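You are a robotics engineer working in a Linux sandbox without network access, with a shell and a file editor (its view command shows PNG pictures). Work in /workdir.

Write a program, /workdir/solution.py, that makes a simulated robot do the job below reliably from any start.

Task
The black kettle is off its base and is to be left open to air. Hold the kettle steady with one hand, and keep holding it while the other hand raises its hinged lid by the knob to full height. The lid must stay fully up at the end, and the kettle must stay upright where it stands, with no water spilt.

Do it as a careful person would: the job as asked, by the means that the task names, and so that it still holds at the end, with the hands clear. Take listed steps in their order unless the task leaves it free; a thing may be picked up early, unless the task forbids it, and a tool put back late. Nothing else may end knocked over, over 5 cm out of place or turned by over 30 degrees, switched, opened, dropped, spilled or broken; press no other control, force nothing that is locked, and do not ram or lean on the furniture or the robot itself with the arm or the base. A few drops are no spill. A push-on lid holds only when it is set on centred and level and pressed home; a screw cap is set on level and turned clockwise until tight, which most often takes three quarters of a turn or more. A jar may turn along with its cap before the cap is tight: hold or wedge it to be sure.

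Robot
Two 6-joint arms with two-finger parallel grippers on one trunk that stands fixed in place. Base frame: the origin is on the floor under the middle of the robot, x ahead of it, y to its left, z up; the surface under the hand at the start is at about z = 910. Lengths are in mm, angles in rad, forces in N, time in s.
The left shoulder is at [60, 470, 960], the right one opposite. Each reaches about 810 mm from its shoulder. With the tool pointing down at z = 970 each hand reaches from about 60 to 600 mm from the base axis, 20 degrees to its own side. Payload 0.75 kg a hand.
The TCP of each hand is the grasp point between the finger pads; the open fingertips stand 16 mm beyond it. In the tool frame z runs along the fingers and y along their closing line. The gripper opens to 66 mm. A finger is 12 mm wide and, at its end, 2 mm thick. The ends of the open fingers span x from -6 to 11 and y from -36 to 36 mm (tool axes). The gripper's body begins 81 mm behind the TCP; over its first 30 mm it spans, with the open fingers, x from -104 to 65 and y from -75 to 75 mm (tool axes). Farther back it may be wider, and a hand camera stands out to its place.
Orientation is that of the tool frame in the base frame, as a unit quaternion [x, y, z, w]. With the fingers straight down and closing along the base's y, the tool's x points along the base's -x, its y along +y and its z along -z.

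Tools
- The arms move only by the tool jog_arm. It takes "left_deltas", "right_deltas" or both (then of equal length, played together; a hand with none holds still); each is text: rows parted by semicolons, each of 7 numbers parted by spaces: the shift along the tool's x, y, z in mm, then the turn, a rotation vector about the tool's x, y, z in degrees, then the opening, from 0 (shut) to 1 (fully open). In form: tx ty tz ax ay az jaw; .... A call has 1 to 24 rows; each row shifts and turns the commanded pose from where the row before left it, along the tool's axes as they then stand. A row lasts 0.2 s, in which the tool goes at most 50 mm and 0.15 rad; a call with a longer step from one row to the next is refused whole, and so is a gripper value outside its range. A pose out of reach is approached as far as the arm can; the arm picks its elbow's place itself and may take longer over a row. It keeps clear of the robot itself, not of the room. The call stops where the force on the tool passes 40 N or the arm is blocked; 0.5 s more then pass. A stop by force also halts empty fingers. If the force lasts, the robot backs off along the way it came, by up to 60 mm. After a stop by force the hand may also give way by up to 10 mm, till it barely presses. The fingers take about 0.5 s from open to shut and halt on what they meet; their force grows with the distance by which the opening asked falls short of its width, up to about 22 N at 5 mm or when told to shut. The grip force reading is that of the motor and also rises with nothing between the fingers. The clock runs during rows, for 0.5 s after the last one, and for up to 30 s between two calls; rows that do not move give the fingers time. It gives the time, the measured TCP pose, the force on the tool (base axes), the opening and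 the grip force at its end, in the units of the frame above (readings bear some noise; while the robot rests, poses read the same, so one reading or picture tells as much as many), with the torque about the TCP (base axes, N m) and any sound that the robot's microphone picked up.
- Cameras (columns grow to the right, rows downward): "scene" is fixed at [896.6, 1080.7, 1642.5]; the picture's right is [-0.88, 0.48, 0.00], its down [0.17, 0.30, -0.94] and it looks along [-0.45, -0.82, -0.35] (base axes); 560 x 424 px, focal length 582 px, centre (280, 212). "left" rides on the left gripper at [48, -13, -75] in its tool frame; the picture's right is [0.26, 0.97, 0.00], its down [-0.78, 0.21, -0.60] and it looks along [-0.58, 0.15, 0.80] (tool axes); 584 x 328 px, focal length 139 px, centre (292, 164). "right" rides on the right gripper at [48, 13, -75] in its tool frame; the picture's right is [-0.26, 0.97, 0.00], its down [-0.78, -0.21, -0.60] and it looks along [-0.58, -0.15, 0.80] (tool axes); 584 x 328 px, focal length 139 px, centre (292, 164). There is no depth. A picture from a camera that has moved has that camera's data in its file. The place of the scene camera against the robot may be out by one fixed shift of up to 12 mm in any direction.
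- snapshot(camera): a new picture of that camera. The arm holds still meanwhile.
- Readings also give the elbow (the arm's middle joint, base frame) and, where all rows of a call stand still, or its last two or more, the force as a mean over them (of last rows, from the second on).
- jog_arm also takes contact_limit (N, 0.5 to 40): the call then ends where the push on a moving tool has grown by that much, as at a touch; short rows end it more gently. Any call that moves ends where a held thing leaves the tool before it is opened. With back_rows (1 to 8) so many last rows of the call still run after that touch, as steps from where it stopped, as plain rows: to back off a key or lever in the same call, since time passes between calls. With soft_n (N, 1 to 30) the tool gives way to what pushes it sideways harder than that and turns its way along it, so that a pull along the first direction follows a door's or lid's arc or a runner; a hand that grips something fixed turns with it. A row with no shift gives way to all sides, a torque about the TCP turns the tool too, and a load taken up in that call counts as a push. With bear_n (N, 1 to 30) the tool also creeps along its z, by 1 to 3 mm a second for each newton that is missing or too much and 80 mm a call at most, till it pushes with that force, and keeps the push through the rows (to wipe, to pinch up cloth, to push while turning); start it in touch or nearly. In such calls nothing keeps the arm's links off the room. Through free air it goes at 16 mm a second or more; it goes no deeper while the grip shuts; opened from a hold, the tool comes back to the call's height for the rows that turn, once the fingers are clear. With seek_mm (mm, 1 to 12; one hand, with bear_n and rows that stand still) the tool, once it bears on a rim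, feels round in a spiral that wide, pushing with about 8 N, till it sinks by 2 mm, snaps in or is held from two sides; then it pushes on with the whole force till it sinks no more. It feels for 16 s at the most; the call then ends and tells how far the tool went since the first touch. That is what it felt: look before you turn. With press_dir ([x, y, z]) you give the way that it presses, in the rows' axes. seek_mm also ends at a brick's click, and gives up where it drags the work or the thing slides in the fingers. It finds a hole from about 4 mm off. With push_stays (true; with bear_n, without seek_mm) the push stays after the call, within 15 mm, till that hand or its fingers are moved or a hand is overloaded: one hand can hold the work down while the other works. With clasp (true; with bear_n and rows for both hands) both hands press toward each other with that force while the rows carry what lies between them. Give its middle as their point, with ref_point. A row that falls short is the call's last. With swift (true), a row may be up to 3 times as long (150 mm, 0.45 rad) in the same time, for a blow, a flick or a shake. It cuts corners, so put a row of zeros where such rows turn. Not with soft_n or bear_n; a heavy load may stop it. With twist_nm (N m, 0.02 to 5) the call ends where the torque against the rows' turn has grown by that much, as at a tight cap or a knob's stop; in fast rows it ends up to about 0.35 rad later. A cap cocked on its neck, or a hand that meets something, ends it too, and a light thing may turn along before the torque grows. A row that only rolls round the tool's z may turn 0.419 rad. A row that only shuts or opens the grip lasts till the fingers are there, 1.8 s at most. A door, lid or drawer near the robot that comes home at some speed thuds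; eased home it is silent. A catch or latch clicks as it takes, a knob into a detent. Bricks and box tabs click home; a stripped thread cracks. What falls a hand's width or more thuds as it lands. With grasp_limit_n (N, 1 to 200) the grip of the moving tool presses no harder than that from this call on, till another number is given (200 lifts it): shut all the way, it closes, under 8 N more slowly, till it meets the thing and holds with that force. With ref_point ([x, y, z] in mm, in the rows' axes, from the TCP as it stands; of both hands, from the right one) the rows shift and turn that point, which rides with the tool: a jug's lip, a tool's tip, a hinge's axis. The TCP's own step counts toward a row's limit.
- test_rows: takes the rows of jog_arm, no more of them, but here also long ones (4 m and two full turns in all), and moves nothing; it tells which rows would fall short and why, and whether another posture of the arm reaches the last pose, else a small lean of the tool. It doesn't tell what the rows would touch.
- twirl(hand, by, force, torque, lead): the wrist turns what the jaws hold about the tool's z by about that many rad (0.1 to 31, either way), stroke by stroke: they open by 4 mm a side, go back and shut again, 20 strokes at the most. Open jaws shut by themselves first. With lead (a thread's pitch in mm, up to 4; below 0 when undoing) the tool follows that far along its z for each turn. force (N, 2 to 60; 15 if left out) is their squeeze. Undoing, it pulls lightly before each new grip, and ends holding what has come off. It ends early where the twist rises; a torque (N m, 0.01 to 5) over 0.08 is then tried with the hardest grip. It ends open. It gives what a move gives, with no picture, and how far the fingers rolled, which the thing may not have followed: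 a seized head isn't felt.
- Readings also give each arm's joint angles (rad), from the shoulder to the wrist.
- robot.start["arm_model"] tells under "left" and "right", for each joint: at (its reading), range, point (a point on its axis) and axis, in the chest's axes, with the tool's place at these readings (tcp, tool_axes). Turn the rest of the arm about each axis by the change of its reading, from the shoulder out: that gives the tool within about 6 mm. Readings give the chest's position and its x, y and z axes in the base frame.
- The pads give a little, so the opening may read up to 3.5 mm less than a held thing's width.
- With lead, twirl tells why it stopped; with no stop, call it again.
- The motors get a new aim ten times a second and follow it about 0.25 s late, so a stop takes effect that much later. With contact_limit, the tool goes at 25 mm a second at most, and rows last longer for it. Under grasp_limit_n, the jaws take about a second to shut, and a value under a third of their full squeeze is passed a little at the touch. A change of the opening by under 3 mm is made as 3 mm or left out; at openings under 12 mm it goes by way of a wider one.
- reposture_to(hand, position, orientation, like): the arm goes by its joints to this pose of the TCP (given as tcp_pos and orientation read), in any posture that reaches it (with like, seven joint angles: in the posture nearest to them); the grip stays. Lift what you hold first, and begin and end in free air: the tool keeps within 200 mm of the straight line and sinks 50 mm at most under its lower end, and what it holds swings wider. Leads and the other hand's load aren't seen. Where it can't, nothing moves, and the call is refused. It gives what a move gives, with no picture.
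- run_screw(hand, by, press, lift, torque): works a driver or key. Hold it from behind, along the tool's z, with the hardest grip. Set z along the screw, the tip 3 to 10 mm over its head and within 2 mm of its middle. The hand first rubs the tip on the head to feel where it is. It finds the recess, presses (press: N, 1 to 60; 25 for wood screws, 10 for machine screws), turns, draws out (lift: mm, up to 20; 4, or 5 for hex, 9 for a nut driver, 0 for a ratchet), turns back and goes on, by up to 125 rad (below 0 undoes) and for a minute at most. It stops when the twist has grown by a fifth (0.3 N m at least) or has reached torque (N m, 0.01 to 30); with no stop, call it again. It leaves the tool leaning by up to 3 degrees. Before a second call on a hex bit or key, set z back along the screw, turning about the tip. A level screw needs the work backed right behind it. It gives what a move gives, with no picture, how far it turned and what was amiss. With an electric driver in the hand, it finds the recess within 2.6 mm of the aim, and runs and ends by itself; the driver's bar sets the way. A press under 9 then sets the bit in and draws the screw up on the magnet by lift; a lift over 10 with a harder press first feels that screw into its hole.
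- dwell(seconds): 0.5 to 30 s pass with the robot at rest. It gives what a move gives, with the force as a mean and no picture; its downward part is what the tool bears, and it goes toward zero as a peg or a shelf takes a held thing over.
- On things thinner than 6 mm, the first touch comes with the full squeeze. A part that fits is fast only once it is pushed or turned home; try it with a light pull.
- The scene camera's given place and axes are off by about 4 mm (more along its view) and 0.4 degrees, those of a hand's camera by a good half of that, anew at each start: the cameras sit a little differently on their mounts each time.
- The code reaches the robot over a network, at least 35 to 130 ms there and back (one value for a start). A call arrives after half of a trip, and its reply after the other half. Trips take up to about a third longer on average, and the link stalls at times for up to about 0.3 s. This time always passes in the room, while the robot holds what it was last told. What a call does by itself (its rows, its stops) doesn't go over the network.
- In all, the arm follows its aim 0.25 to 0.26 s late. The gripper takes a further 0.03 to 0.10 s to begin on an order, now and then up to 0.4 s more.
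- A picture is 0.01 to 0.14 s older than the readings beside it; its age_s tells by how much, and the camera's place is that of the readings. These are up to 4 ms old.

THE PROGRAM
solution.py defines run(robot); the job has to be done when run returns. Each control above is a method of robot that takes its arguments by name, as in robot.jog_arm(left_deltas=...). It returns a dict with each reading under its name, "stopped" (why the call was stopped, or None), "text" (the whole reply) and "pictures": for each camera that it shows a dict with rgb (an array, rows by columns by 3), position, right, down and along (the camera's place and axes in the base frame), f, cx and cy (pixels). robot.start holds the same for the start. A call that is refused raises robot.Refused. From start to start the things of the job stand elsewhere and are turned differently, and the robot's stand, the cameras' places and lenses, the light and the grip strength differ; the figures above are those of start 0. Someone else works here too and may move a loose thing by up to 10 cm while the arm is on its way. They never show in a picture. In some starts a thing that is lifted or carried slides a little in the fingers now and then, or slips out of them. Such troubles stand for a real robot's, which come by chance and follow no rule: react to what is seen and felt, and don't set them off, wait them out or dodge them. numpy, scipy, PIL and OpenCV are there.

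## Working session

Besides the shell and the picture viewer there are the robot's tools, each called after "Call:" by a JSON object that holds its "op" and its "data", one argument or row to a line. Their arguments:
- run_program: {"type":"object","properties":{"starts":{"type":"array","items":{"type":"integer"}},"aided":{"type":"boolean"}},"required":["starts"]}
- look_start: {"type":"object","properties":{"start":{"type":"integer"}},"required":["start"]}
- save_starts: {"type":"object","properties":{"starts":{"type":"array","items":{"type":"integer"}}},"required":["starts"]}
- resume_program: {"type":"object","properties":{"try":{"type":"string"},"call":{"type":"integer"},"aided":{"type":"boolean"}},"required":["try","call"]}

Start 0 reads:
time: 0.0
left_tcp_pos: [300.2, 470.3, 1158.3]
left_orientation: [0.001, 1.0, -0.001, -0.004]
left_wrist_force: [0.8, 0.3, 0.8]
left_moment: [0.02, -0.01, -0.05]
left_gripper_width: 65.9
left_finger_force: 0.1
left_joint angles: [-0.002, -0.337, 0.0, 1.585, 0.002, 1.901, -0.003]
left_elbow: [16.8, 470.1, 1263.0]
right_tcp_pos: [300.4, -469.6, 1158.5]
right_orientation: [-0.002, 1.0, 0.001, -0.003]
right_wrist_force: [0.7, -0.4, 0.5]
right_moment: [-0.02, 0.05, -0.02]
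right_gripper_width: 65.9
right_finger_force: 0.2
right_joint angles: [0.0, -0.337, 0.0, 1.583, 0.002, 1.901, -0.003]
right_elbow: [16.9, -470.0, 1262.9]
chest position: [-0.1, 0.2, 960.1]
chest axes: [[1.0, 0.0, 0.0], [0.0, 1.0, 0.0], [0.0, 0.0, 1.0]]
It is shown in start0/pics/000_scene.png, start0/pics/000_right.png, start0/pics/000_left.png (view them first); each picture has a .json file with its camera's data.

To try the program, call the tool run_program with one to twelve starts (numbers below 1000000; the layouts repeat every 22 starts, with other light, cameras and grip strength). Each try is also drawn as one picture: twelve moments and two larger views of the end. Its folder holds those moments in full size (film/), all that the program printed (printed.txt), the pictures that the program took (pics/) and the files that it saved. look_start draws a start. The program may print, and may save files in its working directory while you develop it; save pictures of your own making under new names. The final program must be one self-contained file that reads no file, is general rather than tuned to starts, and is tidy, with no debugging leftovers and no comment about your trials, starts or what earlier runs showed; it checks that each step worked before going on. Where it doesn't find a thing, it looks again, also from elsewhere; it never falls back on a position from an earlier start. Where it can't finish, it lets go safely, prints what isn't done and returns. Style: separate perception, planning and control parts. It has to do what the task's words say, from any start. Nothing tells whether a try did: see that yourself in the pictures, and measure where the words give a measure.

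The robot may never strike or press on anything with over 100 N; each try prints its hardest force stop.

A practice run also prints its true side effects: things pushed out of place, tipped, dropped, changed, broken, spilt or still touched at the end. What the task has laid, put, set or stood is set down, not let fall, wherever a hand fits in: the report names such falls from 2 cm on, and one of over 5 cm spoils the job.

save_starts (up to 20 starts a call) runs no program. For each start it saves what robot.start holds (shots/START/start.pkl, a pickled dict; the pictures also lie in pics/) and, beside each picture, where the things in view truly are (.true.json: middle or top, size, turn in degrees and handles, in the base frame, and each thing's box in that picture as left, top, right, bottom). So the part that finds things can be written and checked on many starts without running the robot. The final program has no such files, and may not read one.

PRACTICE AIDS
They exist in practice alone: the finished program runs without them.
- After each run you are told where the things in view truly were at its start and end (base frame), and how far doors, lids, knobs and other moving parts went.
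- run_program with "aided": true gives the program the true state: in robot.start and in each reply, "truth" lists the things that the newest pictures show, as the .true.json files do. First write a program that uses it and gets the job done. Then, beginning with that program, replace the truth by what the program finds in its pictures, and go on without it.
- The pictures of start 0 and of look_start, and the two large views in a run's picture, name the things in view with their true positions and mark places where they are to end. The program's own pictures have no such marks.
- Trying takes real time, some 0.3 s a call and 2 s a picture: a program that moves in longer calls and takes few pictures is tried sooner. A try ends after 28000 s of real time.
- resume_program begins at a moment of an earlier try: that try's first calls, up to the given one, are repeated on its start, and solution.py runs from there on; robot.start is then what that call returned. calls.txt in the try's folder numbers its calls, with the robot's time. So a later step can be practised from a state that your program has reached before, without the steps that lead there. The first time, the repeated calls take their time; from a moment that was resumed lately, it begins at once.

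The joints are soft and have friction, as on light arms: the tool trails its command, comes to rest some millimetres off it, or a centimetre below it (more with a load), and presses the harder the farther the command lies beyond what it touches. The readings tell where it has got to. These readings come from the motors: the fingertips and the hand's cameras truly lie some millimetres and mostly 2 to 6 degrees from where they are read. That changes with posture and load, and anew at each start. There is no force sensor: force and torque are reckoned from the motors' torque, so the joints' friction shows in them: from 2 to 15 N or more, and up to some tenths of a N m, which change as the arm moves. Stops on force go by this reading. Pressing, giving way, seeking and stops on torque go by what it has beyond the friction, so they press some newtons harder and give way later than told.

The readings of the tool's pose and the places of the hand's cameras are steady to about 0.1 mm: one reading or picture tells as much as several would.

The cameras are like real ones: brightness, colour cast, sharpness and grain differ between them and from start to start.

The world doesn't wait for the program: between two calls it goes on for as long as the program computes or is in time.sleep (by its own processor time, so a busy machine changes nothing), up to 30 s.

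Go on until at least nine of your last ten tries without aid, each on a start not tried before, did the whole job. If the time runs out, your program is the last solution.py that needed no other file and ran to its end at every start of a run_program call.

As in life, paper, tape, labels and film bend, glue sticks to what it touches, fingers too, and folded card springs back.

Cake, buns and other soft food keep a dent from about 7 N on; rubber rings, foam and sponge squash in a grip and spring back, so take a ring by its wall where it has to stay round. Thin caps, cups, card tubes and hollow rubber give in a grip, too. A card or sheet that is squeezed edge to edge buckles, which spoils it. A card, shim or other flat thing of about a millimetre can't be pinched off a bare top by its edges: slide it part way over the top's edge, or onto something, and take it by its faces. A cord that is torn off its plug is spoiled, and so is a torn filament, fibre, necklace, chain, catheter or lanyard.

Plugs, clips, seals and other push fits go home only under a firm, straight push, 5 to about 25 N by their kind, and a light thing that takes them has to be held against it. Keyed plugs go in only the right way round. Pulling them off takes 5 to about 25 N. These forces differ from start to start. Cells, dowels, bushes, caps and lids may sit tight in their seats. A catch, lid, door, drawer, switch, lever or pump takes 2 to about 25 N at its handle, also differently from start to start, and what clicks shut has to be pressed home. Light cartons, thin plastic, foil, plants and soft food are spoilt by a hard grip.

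```bash
cd /workdir; ls -laR . | head -50; cat start0/pics/*.json; python3 -c "import sys, cv2, scipy, numpy; print(sys.version, cv2.__version__, scipy.__version__, numpy.__version__)"; nproc; free -g
```

```text
.:
total 16
drwxr-xr-x  4 agent agent 4096 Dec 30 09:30 .
drwxr-xr-x 22 root  root  4096 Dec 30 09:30 ..
drwxr-xr-x  2 agent agent 4096 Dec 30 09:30 pics
drwxr-xr-x  3 agent agent 4096 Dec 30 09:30 start0

./pics:
total 8
drwxr-xr-x 2 agent agent 4096 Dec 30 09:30 .
drwxr-xr-x 4 agent agent 4096 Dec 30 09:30 ..

./start0:
total 12
drwxr-xr-x 3 agent agent 4096 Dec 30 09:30 .
drwxr-xr-x 4 agent agent 4096 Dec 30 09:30 ..
drwxr-xr-x 2 agent agent 4096 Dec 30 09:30 pics

./start0/pics:
total 912
drwxr-xr-x 2 agent agent   4096 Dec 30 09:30 .
drwxr-xr-x 3 agent agent   4096 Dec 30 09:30 ..
-rw-r--r-- 1 agent agent    195 Jan  1  1970 000_left.json
-rw-r--r-- 1 agent agent 292743 Jan  1  1970 000_left.png
-rw-r--r-- 1 agent agent    199 Jan  1  1970 000_right.json
-rw-r--r-- 1 agent agent 255048 Jan  1  1970 000_right.png
-rw-r--r-- 1 agent agent    197 Jan  1  1970 000_scene.json
-rw-r--r-- 1 agent agent 358951 Jan  1  1970 000_scene.png
{"position": [252.6, 458.7, 1232.9], "right": [-0.2542, 0.9671, 0.0003], "down": [0.7802, 0.2049, 0.591], "along": [0.5715, 0.1505, -0.8067], "f": 138.8, "cx": 292.0, "cy": 164.0, "age_s": 0.048}{"position": [251.9, -458.2, 1234.0], "right": [0.2538, 0.9673, -0.0008], "down": [0.7791, -0.2039, 0.5928], "along": [0.5733, -0.1511, -0.8053], "f": 138.8, "cx": 292.0, "cy": 164.0, "age_s": 0.041}{"position": [896.6, 1080.7, 1642.5], "right": [-0.8759, 0.4825, 0.0], "down": [0.1672, 0.3034, -0.9381], "along": [-0.4526, -0.8216, -0.3464], "f": 582.5, "cx": 280.0, "cy": 212.0, "age_s": 0.036}3.13.15 (main, Aug  5 2026, 12:25:43) [GCC 15.3.0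] 4.12.0 1.16.1 2.3.5
2
               total        used        free      shared  buff/cache   available
Mem:               3           0           3           0           0           3
Swap:              0           0           0
```

View /workdir/start0/pics/000_scene.png

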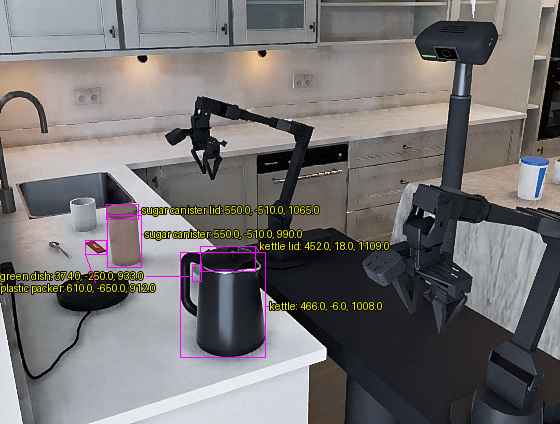

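View /workdir/start0/pics/000_right.png

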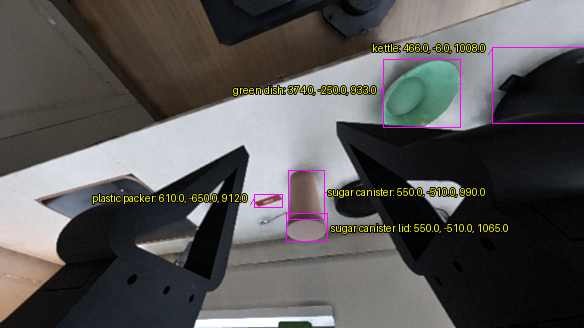

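View /workdir/start0/pics/000_left.png

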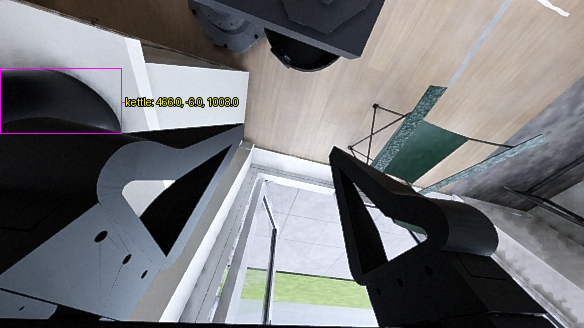

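Call:
{"op": "save_starts", "data": {
  "starts": [0,1,2,3,4,5,6,7,8,9,10,11,12,13,14,15,16,17,18,19]
}}

```text
shots/0: start.pkl, pics/000_scene.true.json, pics/000_right.true.json, pics/000_left.true.json
shots/1: start.pkl, pics/000_scene.true.json, pics/000_right.true.json, pics/000_left.true.json
shots/2: start.pkl, pics/000_scene.true.json, pics/000_right.true.json, pics/000_left.true.json
shots/3: start.pkl, pics/000_scene.true.json, pics/000_right.true.json, pics/000_left.true.json
shots/4: start.pkl, pics/000_scene.true.json, pics/000_right.true.json, pics/000_left.true.json
shots/5: start.pkl, pics/000_scene.true.json, pics/000_right.true.json, pics/000_left.true.json
shots/6: start.pkl, pics/000_scene.true.json, pics/000_right.true.json, pics/000_left.true.json
shots/7: start.pkl, pics/000_scene.true.json, pics/000_right.true.json, pics/000_left.true.json
shots/8: start.pkl, pics/000_scene.true.json, pics/000_right.true.json, pics/000_left.true.json
shots/9: start.pkl, pics/000_scene.true.json, pics/000_right.true.json, pics/000_left.true.json
shots/10: start.pkl, pics/000_scene.true.json, pics/000_right.true.json, pics/000_left.true.json
shots/11: start.pkl, pics/000_scene.true.json, pics/000_right.true.json, pics/000_left.true.json
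shots/12: start.pkl, pics/000_scene.true.json, pics/000_right.true.json, pics/000_left.true.json
shots/13: start.pkl, pics/000_scene.true.json, pics/000_right.true.json, pics/000_left.true.json
shots/14: start.pkl, pics/000_scene.true.json, pics/000_right.true.json, pics/000_left.true.json
shots/15: start.pkl, pics/000_scene.true.json, pics/000_right.true.json, pics/000_left.true.json
shots/16: start.pkl, pics/000_scene.true.json, pics/000_right.true.json, pics/000_left.true.json
shots/17: start.pkl, pics/000_scene.true.json, pics/000_right.true.json, pics/000_left.true.json
shots/18: start.pkl, pics/000_scene.true.json, pics/000_right.true.json, pics/000_left.true.json
shots/19: start.pkl, pics/000_scene.true.json, pics/000_right.true.json, pics/000_left.true.json
```

Call:
{"op": "look_start", "data": {
  "start": 1
}}

```text
time: 0.0
left_tcp_pos: [300.5, 469.5, 1158.0]
left_orientation: [-0.001, 1.0, 0.0, -0.004]
left_wrist_force: [0.2, 0.4, -0.1]
left_moment: [0.02, 0.01, 0.04]
left_gripper_width: 65.9
left_finger_force: 0.0
left_joint angles: [0.002, -0.335, 0.0, 1.585, 0.0, 1.901, 0.002]
left_elbow: [17.8, 470.0, 1263.1]
right_tcp_pos: [300.4, -470.3, 1158.3]
right_orientation: [-0.001, 1.0, 0.001, -0.004]
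right_wrist_force: [-0.3, -0.6, -0.1]
right_moment: [0.05, -0.06, -0.03]
right_gripper_width: 65.9
right_finger_force: 0.1
right_joint angles: [-0.002, -0.337, 0.0, 1.585, 0.002, 1.901, -0.003]
right_elbow: [17.0, -469.9, 1263.1]
chest position: [-0.0, -0.1, 959.9]
chest axes: [[1.0, 0.0, 0.0], [0.0, 1.0, 0.0], [0.0, 0.0, 1.0]]
pictures: runs/002_start1/pics/000_scene.png, runs/002_start1/pics/000_right.png, runs/002_start1/pics/000_left.png
```

```bash
cd /workdir; ls shots/0 shots/0/pics; cat shots/0/pics/000_scene.true.json; echo; python3 -c "
import pickle, pprint
s=pickle.load(open('shots/0/start.pkl','rb'))
for k,v in s.items():
    if k=='pictures':
        for c,p in v.items(): print(c,{a:(b if a!='rgb' else b.shape) for a,b in p.items()})
    else: print(k, pprint.pformat(v,width=200))
"
```

```text
shots/0:
pics
start.pkl

shots/0/pics:
000_left.json
000_left.png
000_left.true.json
000_right.json
000_right.png
000_right.true.json
000_scene.json
000_scene.png
000_scene.true.json
{"time_s": 0.0, "things": [{"name": "kettle", "centre": [466.0, -6.0, 1008.0], "size": [219.0, 156.0, 196.0], "yaw": -58.0, "tilt": 0, "foot_top_z": [910.0, 1106.0], "handles": [[515.0, -85.0, 1023.0]], "box": [180, 252, 265, 357]}, {"name": "kettle lid", "centre": [452.0, 18.0, 1109.0], "handles": [[443.0, 32.0, 1132.0]], "moves": "turns", "axis": [0.85, 0.52, 0.0], "pivot": [482.0, -31.0, 1109.0], "now": -0.0, "shut_open": [0.0, 82.0], "box": [200, 246, 255, 271]}, {"name": "sugar canister lid", "centre": [550.0, -510.0, 1065.0], "size": [90.0, 88.0, 16.0], "yaw": -90.0, "tilt": 0, "foot_top_z": [1057.0, 1073.0], "box": [106, 204, 138, 219]}, {"name": "sugar canister", "centre": [550.0, -510.0, 990.0], "size": [84.0, 84.0, 160.0], "yaw": -90.0, "tilt": 0, "foot_top_z": [910.0, 1070.0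], "box": [107, 215, 141, 267]}, {"name": "green dish", "centre": [374.0, -250.0, 933.0], "size": [124.0, 118.0, 47.0], "yaw": -90.0, "tilt": 0, "foot_top_z": [910.0, 957.0], "box": [192, 264, 201, 281]}, {"name": "plastic packer", "centre": [610.0, -650.0, 912.0], "size": [100.0, 28.0, 5.0], "yaw": -80.0, "tilt": 0, "foot_top_z": [910.0, 915.0], "box": [85, 240, 106, 254]}]}
stopped None
text ('time: 0.0\n'
 'left_tcp_pos: [300.2, 470.3, 1158.3]\n'
 'left_orientation: [0.001, 1.0, -0.001, -0.004]\n'
 'left_wrist_force: [0.8, 0.3, 0.8]\n'
 'left_moment: [0.02, -0.01, -0.05]\n'
 'left_gripper_width: 65.9\n'
 'left_finger_force: 0.1\n'
 'left_joint angles: [-0.002, -0.337, 0.0, 1.585, 0.002, 1.901, -0.003]\n'
 'left_elbow: [16.8, 470.1, 1263.0]\n'
 'right_tcp_pos: [300.4, -469.6, 1158.5]\n'
 'right_orientation: [-0.002, 1.0, 0.001, -0.003]\n'
 'right_wrist_force: [0.7, -0.4, 0.5]\n'
 'right_moment: [-0.02, 0.05, -0.02]\n'
 'right_gripper_width: 65.9\n'
 'right_finger_force: 0.2\n'
 'right_joint angles: [0.0, -0.337, 0.0, 1.583, 0.002, 1.901, -0.003]\n'
 'right_elbow: [16.9, -470.0, 1262.9]\n'
 'chest position: [-0.1, 0.2, 960.1]\n'
 'chest axes: [[1.0, 0.0, 0.0], [0.0, 1.0, 0.0], [0.0, 0.0, 1.0]]')
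time 0.0
left_tcp_pos [300.2, 470.3, 1158.3]
left_orientation [0.001, 1.0, -0.001, -0.004]
left_wrist_force [0.8, 0.3, 0.8]
left_moment [0.02, -0.01, -0.05]
left_gripper_width 65.9
left_finger_force 0.1
left_joint angles [-0.002, -0.337, 0.0, 1.585, 0.002, 1.901, -0.003]
left_elbow [16.8, 470.1, 1263.0]
right_tcp_pos [300.4, -469.6, 1158.5]
right_orientation [-0.002, 1.0, 0.001, -0.003]
right_wrist_force [0.7, -0.4, 0.5]
right_moment [-0.02, 0.05, -0.02]
right_gripper_width 65.9
right_finger_force 0.2
right_joint angles [0.0, -0.337, 0.0, 1.583, 0.002, 1.901, -0.003]
right_elbow [16.9, -470.0, 1262.9]
chest position [-0.1, 0.2, 960.1]
chest axes [[1.0, 0.0, 0.0], [0.0, 1.0, 0.0], [0.0, 0.0, 1.0]]
scene {'position': array([ 896.6, 1080.7, 1642.5]), 'right': array([-0.8759,  0.4825,  0.    ]), 'down': array([ 0.1672,  0.3034, -0.9381]), 'along': array([-0.4526, -0.8216, -0.3464]), 'f': 582.5, 'cx': 280.0, 'cy': 212.0, 'age_s': 0.036, 'rgb': (424, 560, 3)}
right {'position': array([ 251.9, -458.2, 1234. ]), 'right': array([ 2.538e-01,  9.673e-01, -8.000e-04]), 'down': array([ 0.7791, -0.2039,  0.5928]), 'along': array([ 0.5733, -0.1511, -0.8053]), 'f': 138.8, 'cx': 292.0, 'cy': 164.0, 'age_s': 0.041, 'rgb': (328, 584, 3)}
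left {'position': array([ 252.6,  458.7, 1232.9]), 'right': array([-2.542e-01,  9.671e-01,  3.000e-04]), 'down': array([0.7802, 0.2049, 0.591 ]), 'along': array([ 0.5715,  0.1505, -0.8067]), 'f': 138.8, 'cx': 292.0, 'cy': 164.0, 'age_s': 0.048, 'rgb': (328, 584, 3)}
arm_model {'left': {'at': [-0.00175, -0.33685, 0.0, 1.58441, 0.00122, 1.90154, -0.00349],
          'axis': [[0.0, 0.0, -1.0], [-0.0018, 1.0, 0.0], [0.0, 0.0, 0.0], [-0.0018, 1.0, 0.0], [-0.9482, -0.0017, -0.3176], [-0.0014, 1.0, -0.0012], [0.0074, 0.0012, 1.0]],
          'point': [[60.0, 470.0, -48.0], [60.0, 470.0, 0.0], [60.0, 470.0, 0.0], [17.0, 469.9, 302.8], [206.7, 470.3, 366.3], [301.5, 470.4, 398.1], [300.7, 470.3, 293.4]],
          'range': [[-3.05433, 3.05433], [-1.81514, 1.22173], [0.0, 0.0], [0.03491, 3.10669], [-3.05433, 3.05433], [-1.8326, 2.19911], [-3.05433, 3.05433]],
          'slides': [False, False, False, False, False, False, False],
          'tcp': [300.1, 470.2, 198.4],
          'tool_axes': [[-1.0, 0.0013, 0.0066], [0.0013, 1.0, -0.0012], [-0.0066, -0.0012, -1.0]]},
 'right': {'at': [0.00017, -0.33702, 0.0, 1.58389, 0.00122, 1.90014, -0.00314],
           'axis': [[0.0, 0.0, 1.0], [-0.0002, 1.0, 0.0], [0.0, 0.0, 0.0], [-0.0002, 1.0, 0.0], [0.948, 0.0002, 0.3183], [-0.0006, 1.0, 0.0012], [-0.0054, 0.0012, -1.0]],
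           'point': [[60.0, -470.0, -48.1], [60.0, -470.0, 0.0], [60.0, -470.0, 0.0], [17.0, -470.0, 302.8], [206.6, -470.0, 366.5], [301.4, -470.0, 398.3], [300.8, -469.8, 293.6]],
           'range': [[-3.05433, 3.05433], [-1.81514, 1.22173], [0.0, 0.0], [0.03491, 3.10669], [-3.05433, 3.05433], [-1.8326, 2.19911], [-3.05433, 3.05433]],
           'slides': [False, False, False, False, False, False, False],
           'tcp': [300.4, -469.7, 198.6],
           'tool_axes': [[-1.0, -0.0029, 0.0046], [-0.0029, 1.0, 0.0012], [-0.0046, 0.0012, -1.0]]}}
```

Call:
{"op": "save_starts", "data": {
  "starts": [20,21,22,23,24,25,26,27,28,29,30,31,32,33,34,35,36,37,38,39]
}}

```text
shots/20: start.pkl, pics/000_scene.true.json, pics/000_right.true.json, pics/000_left.true.json
shots/21: start.pkl, pics/000_scene.true.json, pics/000_right.true.json, pics/000_left.true.json
shots/22: start.pkl, pics/000_scene.true.json, pics/000_right.true.json, pics/000_left.true.json
shots/23: start.pkl, pics/000_scene.true.json, pics/000_right.true.json, pics/000_left.true.json
shots/24: start.pkl, pics/000_scene.true.json, pics/000_right.true.json, pics/000_left.true.json
shots/25: start.pkl, pics/000_scene.true.json, pics/000_right.true.json, pics/000_left.true.json
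shots/26: start.pkl, pics/000_scene.true.json, pics/000_right.true.json, pics/000_left.true.json
shots/27: start.pkl, pics/000_scene.true.json, pics/000_right.true.json, pics/000_left.true.json
shots/28: start.pkl, pics/000_scene.true.json, pics/000_right.true.json, pics/000_left.true.json
shots/29: start.pkl, pics/000_scene.true.json, pics/000_right.true.json, pics/000_left.true.json
shots/30: start.pkl, pics/000_scene.true.json, pics/000_right.true.json, pics/000_left.true.json
shots/31: start.pkl, pics/000_scene.true.json, pics/000_right.true.json, pics/000_left.true.json
shots/32: start.pkl, pics/000_scene.true.json, pics/000_right.true.json, pics/000_left.true.json
shots/33: start.pkl, pics/000_scene.true.json, pics/000_right.true.json, pics/000_left.true.json
shots/34: start.pkl, pics/000_scene.true.json, pics/000_right.true.json, pics/000_left.true.json
shots/35: start.pkl, pics/000_scene.true.json, pics/000_right.true.json, pics/000_left.true.json
shots/36: start.pkl, pics/000_scene.true.json, pics/000_right.true.json, pics/000_left.true.json
shots/37: start.pkl, pics/000_scene.true.json, pics/000_right.true.json, pics/000_left.true.json
shots/38: start.pkl, pics/000_scene.true.json, pics/000_right.true.json, pics/000_left.true.json
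shots/39: start.pkl, pics/000_scene.true.json, pics/000_right.true.json, pics/000_left.true.json
```

```bash
cd /workdir; mkdir -p dev; cat > dev/list.py <<'E'
import json, pickle, numpy as np
from PIL import Image, ImageDraw
for s in range(40):
    t=json.load(open(f'shots/{s}/pics/000_scene.true.json'))['things']
    st=pickle.load(open(f'shots/{s}/start.pkl','rb'))
    p=st['pictures']['scene']
    k=[x for x in t if x['name']=='kettle']; l=[x for x in t if x['name']=='kettle lid']
    if not k: print(s,'no kettle', [x['name'] for x in t]); continue
    k=k[0]; l=l[0]
    print(s,k['centre'],k['size'],k['yaw'],k['foot_top_z'],k['handles'],'| lid',l['centre'],l['handles'],l['pivot'],l['axis'],l['shut_open'],'| cam',p['position'],p['f'],p['rgb'].shape, st['left_tcp_pos'], st['chest position'])
    print('      ',[(x['name'],x['centre']) for x in t if 'kettle' not in x['name'] or 'base' in x['name']])
ims=[]
for b in range(2):
    W=Image.new('RGB',(560*4,424*3))
    for i in range(12):
        s=b*12+i
        st=pickle.load(open(f'shots/{s}/start.pkl','rb'))
        im=Image.fromarray(st['pictures']['scene']['rgb']); ImageDraw.Draw(im).text((5,5),str(s),fill=(255,255,0))
        W.paste(im,((i%4)*560,(i//4)*424))
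    W.save(f'dev/sheet{b}.png')
E
python3 dev/list.py
```

```text
0 [466.0, -6.0, 1008.0] [219.0, 156.0, 196.0] -58.0 [910.0, 1106.0] [[515.0, -85.0, 1023.0]] | lid [452.0, 18.0, 1109.0] [[443.0, 32.0, 1132.0]] [482.0, -31.0, 1109.0] [0.85, 0.52, 0.0] [0.0, 82.0] | cam [ 896.6 1080.7 1642.5] 582.5 (424, 560, 3) [300.2, 470.3, 1158.3] [-0.1, 0.2, 960.1]
       [('sugar canister lid', [550.0, -510.0, 1065.0]), ('sugar canister', [550.0, -510.0, 990.0]), ('green dish', [374.0, -250.0, 933.0]), ('plastic packer', [610.0, -650.0, 912.0])]
1 [497.0, -35.0, 1008.0] [219.0, 156.0, 196.0] 84.0 [910.0, 1106.0] [[507.0, 58.0, 1023.0]] | lid [494.0, -63.0, 1109.0] [[493.0, -79.0, 1132.0]] [501.0, -5.0, 1109.0] [-0.99, 0.11, 0.0] [0.0, 82.0] | cam [-523.3 -769.9 1598.4] 582.5 (424, 560, 3) [300.5, 469.5, 1158.0] [-0.0, -0.1, 959.9]
       [('sugar canister lid', [550.0, -510.0, 1065.0]), ('sugar canister', [550.0, -510.0, 990.0]), ('green dish', [366.0, -250.0, 933.0]), ('plastic packer', [610.0, -650.0, 912.0])]
2 [504.0, -75.0, 1008.0] [219.0, 156.0, 196.0] -87.0 [910.0, 1106.0] [[509.0, -169.0, 1023.0]] | lid [504.0, -47.0, 1109.0] [[502.0, -31.0, 1132.0]] [506.0, -105.0, 1109.0] [1.0, 0.05, 0.0] [0.0, 82.0] | cam [ 817.1 -765.9 1545.2] 582.5 (424, 560, 3) [300.5, 470.3, 1157.5] [-0.0, 0.2, 960.0]
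       [('sugar canister lid', [550.0, -510.0, 1065.0]), ('green dish', [450.0, -332.0, 933.0]), ('sugar canister', [550.0, -510.0, 990.0]), ('plastic packer', [610.0, -650.0, 912.0])]
3 [375.0, -49.0, 1008.0] [219.0, 156.0, 196.0] -155.0 [910.0, 1106.0] [[290.0, -90.0, 1023.0]] | lid [400.0, -38.0, 1109.0] [[415.0, -30.0, 1132.0]] [347.0, -62.0, 1109.0] [0.43, -0.9, 0.0] [0.0, 82.0] | cam [ 865.6 -628.3 1568.4] 582.5 (424, 560, 3) [300.7, 470.0, 1158.1] [-0.0, -0.1, 960.0]
       [('sugar canister lid', [550.0, -510.0, 1065.0]), ('sugar canister', [550.0, -510.0, 990.0]), ('green dish', [413.0, -250.0, 933.0]), ('plastic packer', [610.0, -650.0, 912.0])]
4 [452.0, 74.0, 1008.0] [219.0, 156.0, 196.0] 147.0 [910.0, 1106.0] [[373.0, 125.0, 1023.0]] | lid [475.0, 58.0, 1109.0] [[489.0, 50.0, 1132.0]] [426.0, 90.0, 1109.0] [-0.54, -0.84, 0.0] [0.0, 82.0] | cam [ 824.   777.8 1436.9] 582.5 (424, 560, 3) [300.7, 470.5, 1157.6] [-0.1, 0.2, 960.1]
       [('sugar canister lid', [600.0, -460.0, 1065.0]), ('sugar canister', [600.0, -460.0, 990.0]), ('green dish', [500.0, -154.0, 933.0])]
5 [428.0, 48.0, 1008.0] [219.0, 156.0, 196.0] 1.0 [910.0, 1106.0] [[522.0, 49.0, 1023.0]] | lid [400.0, 48.0, 1109.0] [[384.0, 47.0, 1132.0]] [458.0, 48.0, 1109.0] [-0.02, 1.0, 0.0] [0.0, 82.0] | cam [ 678.  -804.2 1473. ] 582.5 (424, 560, 3) [300.4, 470.1, 1158.3] [-0.2, 0.1, 960.1]
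       [('sugar canister lid', [600.0, -510.0, 1065.0]), ('sugar canister', [600.0, -510.0, 990.0]), ('green dish', [500.0, -213.0, 933.0])]
6 [374.0, -111.0, 1008.0] [219.0, 156.0, 196.0] -157.0 [910.0, 1106.0] [[288.0, -148.0, 1023.0]] | lid [400.0, -101.0, 1109.0] [[415.0, -94.0, 1132.0]] [347.0, -123.0, 1109.0] [0.4, -0.92, 0.0] [0.0, 82.0] | cam [ 765.3 -768.4 1396.5] 582.5 (424, 560, 3) [300.4, 470.5, 1157.4] [-0.0, 0.0, 960.1]
       [('sugar canister lid', [550.0, -510.0, 1065.0]), ('green dish', [450.0, -393.0, 933.0]), ('sugar canister', [550.0, -510.0, 990.0]), ('plastic packer', [610.0, -650.0, 912.0])]
7 [483.0, -140.0, 1008.0] [219.0, 156.0, 196.0] 34.0 [910.0, 1106.0] [[561.0, -88.0, 1023.0]] | lid [460.0, -155.0, 1109.0] [[446.0, -164.0, 1132.0]] [508.0, -123.0, 1109.0] [-0.55, 0.83, 0.0] [0.0, 82.0] | cam [ 746.7  812.8 1490.4] 582.5 (424, 560, 3) [300.2, 470.4, 1158.0] [-0.2, -0.1, 960.1]
       [('sugar canister lid', [600.0, -510.0, 1065.0]), ('green dish', [500.0, -363.0, 933.0]), ('sugar canister', [600.0, -510.0, 990.0])]
8 [455.0, 42.0, 1008.0] [219.0, 156.0, 196.0] 153.0 [910.0, 1106.0] [[372.0, 85.0, 1023.0]] | lid [480.0, 29.0, 1109.0] [[494.0, 22.0, 1132.0]] [428.0, 56.0, 1109.0] [-0.46, -0.89, 0.0] [0.0, 82.0] | cam [ 857.2 -771.4 1392.2] 582.5 (424, 560, 3) [300.6, 470.6, 1157.8] [-0.1, -0.0, 959.9]
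       [('sugar canister lid', [550.0, -510.0, 1065.0]), ('sugar canister', [550.0, -510.0, 990.0]), ('green dish', [450.0, -200.0, 933.0]), ('plastic packer', [610.0, -650.0, 912.0])]
9 [535.0, 99.0, 1008.0] [219.0, 156.0, 196.0] 30.0 [910.0, 1106.0] [[617.0, 145.0, 1023.0]] | lid [511.0, 85.0, 1109.0] [[497.0, 77.0, 1132.0]] [561.0, 113.0, 1109.0] [-0.5, 0.87, 0.0] [0.0, 82.0] | cam [1029.6 -725.5 1364.5] 582.5 (424, 560, 3) [300.1, 470.1, 1158.2] [-0.0, -0.0, 959.9]
       [('sugar canister lid', [600.0, -460.0, 1065.0]), ('sugar canister', [600.0, -460.0, 990.0])]
10 [516.0, -11.0, 1008.0] [219.0, 156.0, 196.0] 37.0 [910.0, 1106.0] [[591.0, 44.0, 1023.0]] | lid [493.0, -28.0, 1109.0] [[481.0, -38.0, 1132.0]] [540.0, 7.0, 1109.0] [-0.59, 0.8, 0.0] [0.0, 82.0] | cam [1077.3  593.1 1534.8] 539.3 (424, 560, 3) [300.7, 470.3, 1158.3] [0.0, -0.0, 959.9]
       [('sugar canister lid', [550.0, -510.0, 1065.0]), ('sugar canister', [550.0, -510.0, 990.0]), ('green dish', [332.0, -250.0, 933.0]), ('plastic packer', [610.0, -650.0, 912.0])]
11 [438.0, -17.0, 1008.0] [219.0, 156.0, 196.0] 23.0 [910.0, 1106.0] [[524.0, 19.0, 1023.0]] | lid [412.0, -27.0, 1109.0] [[397.0, -34.0, 1132.0]] [466.0, -5.0, 1109.0] [-0.39, 0.92, 0.0] [0.0, 82.0] | cam [1059.6  929.4 1704.8] 582.5 (424, 560, 3) [300.2, 469.9, 1158.1] [0.1, -0.1, 960.1]
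       [('sugar canister lid', [550.0, -510.0, 1065.0]), ('sugar canister', [550.0, -510.0, 990.0]), ('green dish', [503.0, -250.0, 933.0]), ('plastic packer', [610.0, -650.0, 912.0])]
12 [503.0, 17.0, 1008.0] [219.0, 156.0, 196.0] 122.0 [910.0, 1106.0] [[454.0, 96.0, 1023.0]] | lid [518.0, -7.0, 1109.0] [[527.0, -21.0, 1132.0]] [488.0, 42.0, 1109.0] [-0.85, -0.53, 0.0] [0.0, 82.0] | cam [ 564.8 -889.  1453.5] 582.5 (424, 560, 3) [300.4, 469.9, 1158.3] [-0.1, 0.0, 960.0]
       [('sugar canister lid', [550.0, -510.0, 1065.0]), ('green dish', [450.0, -327.0, 933.0]), ('sugar canister', [550.0, -510.0, 990.0]), ('plastic packer', [610.0, -650.0, 912.0])]
13 [400.0, -61.0, 1008.0] [219.0, 156.0, 196.0] 113.0 [910.0, 1106.0] [[363.0, 25.0, 1023.0]] | lid [410.0, -87.0, 1109.0] [[417.0, -102.0, 1132.0]] [388.0, -34.0, 1109.0] [-0.92, -0.4, 0.0] [0.0, 82.0] | cam [ 949.8  616.5 1471.1] 544.2 (424, 560, 3) [300.5, 470.2, 1158.1] [-0.0, -0.0, 960.1]
       [('sugar canister lid', [550.0, -510.0, 1065.0]), ('green dish', [450.0, -347.0, 933.0]), ('sugar canister', [550.0, -510.0, 990.0]), ('plastic packer', [610.0, -650.0, 912.0])]
14 [496.0, 13.0, 1008.0] [219.0, 156.0, 196.0] 160.0 [910.0, 1106.0] [[408.0, 45.0, 1023.0]] | lid [523.0, 3.0, 1109.0] [[538.0, -2.0, 1132.0]] [468.0, 23.0, 1109.0] [-0.34, -0.94, 0.0] [0.0, 82.0] | cam [ 878.3  799.4 1369.8] 574.2 (424, 560, 3) [300.5, 469.5, 1158.1] [0.2, -0.1, 959.9]
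       [('sugar canister lid', [600.0, -510.0, 1065.0]), ('sugar canister', [600.0, -510.0, 990.0]), ('green dish', [550.0, -250.0, 933.0])]
15 [466.0, 22.0, 1008.0] [219.0, 156.0, 196.0] 26.0 [910.0, 1106.0] [[550.0, 63.0, 1023.0]] | lid [441.0, 10.0, 1109.0] [[426.0, 2.0, 1132.0]] [493.0, 35.0, 1109.0] [-0.44, 0.9, 0.0] [0.0, 82.0] | cam [-194.3 -627.4 1542.1] 582.5 (424, 560, 3) [300.5, 470.2, 1157.7] [-0.0, 0.1, 960.1]
       [('sugar canister lid', [550.0, -510.0, 1065.0]), ('sugar canister', [550.0, -510.0, 990.0]), ('green dish', [507.0, -250.0, 933.0]), ('plastic packer', [610.0, -650.0, 912.0])]
16 [439.0, 41.0, 1008.0] [219.0, 156.0, 196.0] 45.0 [910.0, 1106.0] [[505.0, 108.0, 1023.0]] | lid [419.0, 22.0, 1109.0] [[408.0, 10.0, 1132.0]] [460.0, 63.0, 1109.0] [-0.71, 0.7, 0.0] [0.0, 82.0] | cam [ 796.3 -722.2 1565.2] 582.5 (424, 560, 3) [300.5, 470.4, 1158.1] [-0.0, -0.1, 960.0]
       [('sugar canister lid', [550.0, -510.0, 1065.0]), ('sugar canister', [550.0, -510.0, 990.0]), ('green dish', [450.0, -283.0, 933.0]), ('plastic packer', [610.0, -650.0, 912.0])]
17 [459.0, -29.0, 1008.0] [219.0, 156.0, 196.0] -117.0 [910.0, 1106.0] [[416.0, -112.0, 1023.0]] | lid [472.0, -4.0, 1109.0] [[479.0, 10.0, 1132.0]] [445.0, -56.0, 1109.0] [0.89, -0.46, 0.0] [0.0, 82.0] | cam [-198.   662.4 1456. ] 582.5 (424, 560, 3) [300.6, 470.1, 1158.3] [0.2, -0.0, 959.9]
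       [('sugar canister lid', [550.0, -510.0, 1065.0]), ('sugar canister', [550.0, -510.0, 990.0]), ('green dish', [350.0, -250.0, 933.0]), ('plastic packer', [610.0, -650.0, 912.0])]
18 [376.0, -85.0, 1008.0] [219.0, 156.0, 196.0] 106.0 [910.0, 1106.0] [[350.0, 5.0, 1023.0]] | lid [383.0, -112.0, 1109.0] [[387.0, -127.0, 1132.0]] [367.0, -56.0, 1109.0] [-0.96, -0.27, 0.0] [0.0, 82.0] | cam [-276.  -607.5 1560.9] 573.0 (424, 560, 3) [300.4, 469.8, 1158.0] [0.0, 0.1, 960.0]
       [('sugar canister lid', [550.0, -510.0, 1065.0]), ('green dish', [450.0, -362.0, 933.0]), ('sugar canister', [550.0, -510.0, 990.0]), ('plastic packer', [610.0, -650.0, 912.0])]
19 [458.0, -13.0, 1008.0] [219.0, 156.0, 196.0] 30.0 [910.0, 1106.0] [[539.0, 33.0, 1023.0]] | lid [434.0, -27.0, 1109.0] [[420.0, -35.0, 1132.0]] [484.0, 2.0, 1109.0] [-0.5, 0.87, 0.0] [0.0, 82.0] | cam [ 737.9  771.8 1551.7] 582.5 (424, 560, 3) [300.7, 470.2, 1158.1] [-0.2, -0.2, 959.9]
       [('sugar canister lid', [550.0, -510.0, 1065.0]), ('sugar canister', [550.0, -510.0, 990.0]), ('green dish', [450.0, -294.0, 933.0]), ('plastic packer', [610.0, -650.0, 912.0])]
20 [519.0, -96.0, 1008.0] [219.0, 156.0, 196.0] -56.0 [910.0, 1106.0] [[572.0, -174.0, 1023.0]] | lid [504.0, -73.0, 1109.0] [[495.0, -59.0, 1132.0]] [536.0, -121.0, 1109.0] [0.83, 0.56, 0.0] [0.0, 82.0] | cam [1040.8  617.  1582. ] 514.1 (424, 560, 3) [300.4, 469.7, 1157.8] [0.2, 0.0, 960.0]
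       [('sugar canister lid', [550.0, -510.0, 1065.0]), ('sugar canister', [550.0, -510.0, 990.0]), ('green dish', [450.0, -313.0, 933.0]), ('plastic packer', [610.0, -650.0, 912.0])]
21 [471.0, 79.0, 1008.0] [219.0, 156.0, 196.0] 54.0 [910.0, 1106.0] [[526.0, 155.0, 1023.0]] | lid [455.0, 57.0, 1109.0] [[445.0, 44.0, 1132.0]] [489.0, 104.0, 1109.0] [-0.81, 0.59, 0.0] [0.0, 82.0] | cam [ 966.4 -657.6 1513.8] 582.5 (424, 560, 3) [300.4, 470.3, 1157.8] [-0.1, -0.1, 960.1]
       [('sugar canister lid', [600.0, -460.0, 1065.0]), ('sugar canister', [600.0, -460.0, 990.0]), ('green dish', [416.0, -200.0, 933.0])]
22 [466.0, -6.0, 1008.0] [219.0, 156.0, 196.0] -58.0 [910.0, 1106.0] [[515.0, -85.0, 1023.0]] | lid [452.0, 18.0, 1109.0] [[443.0, 32.0, 1132.0]] [482.0, -31.0, 1109.0] [0.85, 0.52, 0.0] [0.0, 82.0] | cam [1158.5  896.8 1677. ] 582.5 (424, 560, 3) [300.1, 470.3, 1158.3] [-0.0, -0.0, 960.0]
       [('sugar canister lid', [550.0, -510.0, 1065.0]), ('sugar canister', [550.0, -510.0, 990.0]), ('green dish', [374.0, -250.0, 933.0]), ('plastic packer', [610.0, -650.0, 912.0])]
23 [497.0, -35.0, 1008.0] [219.0, 156.0, 196.0] 84.0 [910.0, 1106.0] [[507.0, 58.0, 1023.0]] | lid [494.0, -63.0, 1109.0] [[493.0, -79.0, 1132.0]] [501.0, -5.0, 1109.0] [-0.99, 0.11, 0.0] [0.0, 82.0] | cam [ 517.3  898.8 1401.5] 582.5 (424, 560, 3) [300.4, 469.8, 1157.6] [0.1, 0.2, 960.1]
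       [('sugar canister lid', [550.0, -510.0, 1065.0]), ('sugar canister', [550.0, -510.0, 990.0]), ('green dish', [366.0, -250.0, 933.0]), ('plastic packer', [610.0, -650.0, 912.0])]
24 [504.0, -75.0, 1008.0] [219.0, 156.0, 196.0] -87.0 [910.0, 1106.0] [[509.0, -169.0, 1023.0]] | lid [504.0, -47.0, 1109.0] [[502.0, -31.0, 1132.0]] [506.0, -105.0, 1109.0] [1.0, 0.05, 0.0] [0.0, 82.0] | cam [ 799.8 -821.8 1401.7] 582.5 (424, 560, 3) [300.2, 470.1, 1157.8] [-0.2, 0.1, 960.1]
       [('sugar canister lid', [550.0, -510.0, 1065.0]), ('green dish', [450.0, -332.0, 933.0]), ('sugar canister', [550.0, -510.0, 990.0]), ('plastic packer', [610.0, -650.0, 912.0])]
25 [375.0, -49.0, 1008.0] [219.0, 156.0, 196.0] -155.0 [910.0, 1106.0] [[290.0, -90.0, 1023.0]] | lid [400.0, -38.0, 1109.0] [[415.0, -30.0, 1132.0]] [347.0, -62.0, 1109.0] [0.43, -0.9, 0.0] [0.0, 82.0] | cam [ 894.5  634.5 1505.7] 565.6 (424, 560, 3) [300.5, 470.0, 1158.2] [-0.2, -0.0, 960.0]
       [('sugar canister lid', [550.0, -510.0, 1065.0]), ('sugar canister', [550.0, -510.0, 990.0]), ('green dish', [413.0, -250.0, 933.0]), ('plastic packer', [610.0, -650.0, 912.0])]
26 [452.0, 74.0, 1008.0] [219.0, 156.0, 196.0] 147.0 [910.0, 1106.0] [[373.0, 125.0, 1023.0]] | lid [475.0, 58.0, 1109.0] [[489.0, 50.0, 1132.0]] [426.0, 90.0, 1109.0] [-0.54, -0.84, 0.0] [0.0, 82.0] | cam [ 854.4 -778.8 1363.3] 582.5 (424, 560, 3) [300.6, 470.6, 1157.5] [0.0, 0.1, 960.1]
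       [('sugar canister lid', [600.0, -460.0, 1065.0]), ('sugar canister', [600.0, -460.0, 990.0]), ('green dish', [500.0, -154.0, 933.0])]
27 [428.0, 48.0, 1008.0] [219.0, 156.0, 196.0] 1.0 [910.0, 1106.0] [[522.0, 49.0, 1023.0]] | lid [400.0, 48.0, 1109.0] [[384.0, 47.0, 1132.0]] [458.0, 48.0, 1109.0] [-0.02, 1.0, 0.0] [0.0, 82.0] | cam [-261.7  623.9 1500.9] 566.4 (424, 560, 3) [300.3, 470.1, 1158.3] [0.1, -0.1, 959.9]
       [('sugar canister lid', [600.0, -510.0, 1065.0]), ('sugar canister', [600.0, -510.0, 990.0]), ('green dish', [500.0, -213.0, 933.0])]
28 [374.0, -111.0, 1008.0] [219.0, 156.0, 196.0] -157.0 [910.0, 1106.0] [[288.0, -148.0, 1023.0]] | lid [400.0, -101.0, 1109.0] [[415.0, -94.0, 1132.0]] [347.0, -123.0, 1109.0] [0.4, -0.92, 0.0] [0.0, 82.0] | cam [ 731.2 -765.2 1473.7] 582.5 (424, 560, 3) [300.4, 470.4, 1157.7] [0.2, -0.1, 960.1]
       [('sugar canister lid', [550.0, -510.0, 1065.0]), ('green dish', [450.0, -393.0, 933.0]), ('sugar canister', [550.0, -510.0, 990.0]), ('plastic packer', [610.0, -650.0, 912.0])]
29 [483.0, -140.0, 1008.0] [219.0, 156.0, 196.0] 34.0 [910.0, 1106.0] [[561.0, -88.0, 1023.0]] | lid [460.0, -155.0, 1109.0] [[446.0, -164.0, 1132.0]] [508.0, -123.0, 1109.0] [-0.55, 0.83, 0.0] [0.0, 82.0] | cam [1049.9  611.5 1476.6] 491.4 (424, 560, 3) [300.3, 470.6, 1158.1] [0.1, -0.0, 959.8]
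       [('sugar canister lid', [600.0, -510.0, 1065.0]), ('green dish', [500.0, -363.0, 933.0]), ('sugar canister', [600.0, -510.0, 990.0])]
30 [455.0, 42.0, 1008.0] [219.0, 156.0, 196.0] 153.0 [910.0, 1106.0] [[372.0, 85.0, 1023.0]] | lid [480.0, 29.0, 1109.0] [[494.0, 22.0, 1132.0]] [428.0, 56.0, 1109.0] [-0.46, -0.89, 0.0] [0.0, 82.0] | cam [ 820.6  784.9 1404.9] 582.5 (424, 560, 3) [300.6, 470.5, 1157.7] [-0.1, 0.1, 960.0]
       [('sugar canister lid', [550.0, -510.0, 1065.0]), ('sugar canister', [550.0, -510.0, 990.0]), ('green dish', [450.0, -200.0, 933.0]), ('plastic packer', [610.0, -650.0, 912.0])]
31 [535.0, 99.0, 1008.0] [219.0, 156.0, 196.0] 30.0 [910.0, 1106.0] [[617.0, 145.0, 1023.0]] | lid [511.0, 85.0, 1109.0] [[497.0, 77.0, 1132.0]] [561.0, 113.0, 1109.0] [-0.5, 0.87, 0.0] [0.0, 82.0] | cam [ 994.7 -748.  1381.4] 582.5 (424, 560, 3) [300.1, 470.1, 1158.1] [0.1, -0.1, 959.9]
       [('sugar canister lid', [600.0, -460.0, 1065.0]), ('sugar canister', [600.0, -460.0, 990.0])]
32 [516.0, -11.0, 1008.0] [219.0, 156.0, 196.0] 37.0 [910.0, 1106.0] [[591.0, 44.0, 1023.0]] | lid [493.0, -28.0, 1109.0] [[481.0, -38.0, 1132.0]] [540.0, 7.0, 1109.0] [-0.59, 0.8, 0.0] [0.0, 82.0] | cam [ 639.  -878.6 1436.3] 582.5 (424, 560, 3) [300.5, 470.2, 1158.3] [0.2, -0.1, 959.9]
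       [('sugar canister lid', [550.0, -510.0, 1065.0]), ('sugar canister', [550.0, -510.0, 990.0]), ('green dish', [332.0, -250.0, 933.0]), ('plastic packer', [610.0, -650.0, 912.0])]
33 [438.0, -17.0, 1008.0] [219.0, 156.0, 196.0] 23.0 [910.0, 1106.0] [[524.0, 19.0, 1023.0]] | lid [412.0, -27.0, 1109.0] [[397.0, -34.0, 1132.0]] [466.0, -5.0, 1109.0] [-0.39, 0.92, 0.0] [0.0, 82.0] | cam [ 921.6  628.6 1563.8] 561.6 (424, 560, 3) [300.1, 470.0, 1158.0] [0.1, 0.1, 960.2]
       [('sugar canister lid', [550.0, -510.0, 1065.0]), ('sugar canister', [550.0, -510.0, 990.0]), ('green dish', [503.0, -250.0, 933.0]), ('plastic packer', [610.0, -650.0, 912.0])]
34 [503.0, 17.0, 1008.0] [219.0, 156.0, 196.0] 122.0 [910.0, 1106.0] [[454.0, 96.0, 1023.0]] | lid [518.0, -7.0, 1109.0] [[527.0, -21.0, 1132.0]] [488.0, 42.0, 1109.0] [-0.85, -0.53, 0.0] [0.0, 82.0] | cam [ 979.9 1106.4 1561.5] 582.5 (424, 560, 3) [300.7, 470.1, 1158.2] [0.1, -0.1, 960.2]
       [('sugar canister lid', [550.0, -510.0, 1065.0]), ('green dish', [450.0, -327.0, 933.0]), ('sugar canister', [550.0, -510.0, 990.0]), ('plastic packer', [610.0, -650.0, 912.0])]
35 [400.0, -61.0, 1008.0] [219.0, 156.0, 196.0] 113.0 [910.0, 1106.0] [[363.0, 25.0, 1023.0]] | lid [410.0, -87.0, 1109.0] [[417.0, -102.0, 1132.0]] [388.0, -34.0, 1109.0] [-0.92, -0.4, 0.0] [0.0, 82.0] | cam [-162.6  689.4 1541.2] 582.5 (424, 560, 3) [300.6, 470.1, 1158.1] [0.0, -0.0, 960.0]
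       [('sugar canister lid', [550.0, -510.0, 1065.0]), ('green dish', [450.0, -347.0, 933.0]), ('sugar canister', [550.0, -510.0, 990.0]), ('plastic packer', [610.0, -650.0, 912.0])]
36 [496.0, 13.0, 1008.0] [219.0, 156.0, 196.0] 160.0 [910.0, 1106.0] [[408.0, 45.0, 1023.0]] | lid [523.0, 3.0, 1109.0] [[538.0, -2.0, 1132.0]] [468.0, 23.0, 1109.0] [-0.34, -0.94, 0.0] [0.0, 82.0] | cam [ 911.3  724.1 1541.5] 579.1 (424, 560, 3) [300.5, 469.6, 1158.3] [-0.0, -0.0, 960.0]
       [('sugar canister lid', [600.0, -510.0, 1065.0]), ('sugar canister', [600.0, -510.0, 990.0]), ('green dish', [550.0, -250.0, 933.0])]
37 [466.0, 22.0, 1008.0] [219.0, 156.0, 196.0] 26.0 [910.0, 1106.0] [[550.0, 63.0, 1023.0]] | lid [441.0, 10.0, 1109.0] [[426.0, 2.0, 1132.0]] [493.0, 35.0, 1109.0] [-0.44, 0.9, 0.0] [0.0, 82.0] | cam [ 760.7 -816.1 1403.7] 582.5 (424, 560, 3) [300.6, 470.1, 1157.6] [-0.1, 0.0, 960.2]
       [('sugar canister lid', [550.0, -510.0, 1065.0]), ('sugar canister', [550.0, -510.0, 990.0]), ('plastic packer', [610.0, -650.0, 912.0])]
38 [439.0, 41.0, 1008.0] [219.0, 156.0, 196.0] 45.0 [910.0, 1106.0] [[505.0, 108.0, 1023.0]] | lid [419.0, 22.0, 1109.0] [[408.0, 10.0, 1132.0]] [460.0, 63.0, 1109.0] [-0.71, 0.7, 0.0] [0.0, 82.0] | cam [ 922.7 -646.  1534.3] 582.5 (424, 560, 3) [300.5, 470.7, 1158.1] [0.1, 0.1, 959.9]
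       [('sugar canister lid', [550.0, -510.0, 1065.0]), ('sugar canister', [550.0, -510.0, 990.0]), ('green dish', [450.0, -283.0, 933.0]), ('plastic packer', [610.0, -650.0, 912.0])]
39 [459.0, -29.0, 1008.0] [219.0, 156.0, 196.0] -117.0 [910.0, 1106.0] [[416.0, -112.0, 1023.0]] | lid [472.0, -4.0, 1109.0] [[479.0, 10.0, 1132.0]] [445.0, -56.0, 1109.0] [0.89, -0.46, 0.0] [0.0, 82.0] | cam [-166.6 -670.  1506. ] 582.5 (424, 560, 3) [300.7, 470.0, 1158.3] [-0.1, 0.2, 959.9]
       [('sugar canister lid', [550.0, -510.0, 1065.0]), ('sugar canister', [550.0, -510.0, 990.0]), ('green dish', [350.0, -250.0, 933.0]), ('plastic packer', [610.0, -650.0, 912.0])]
```

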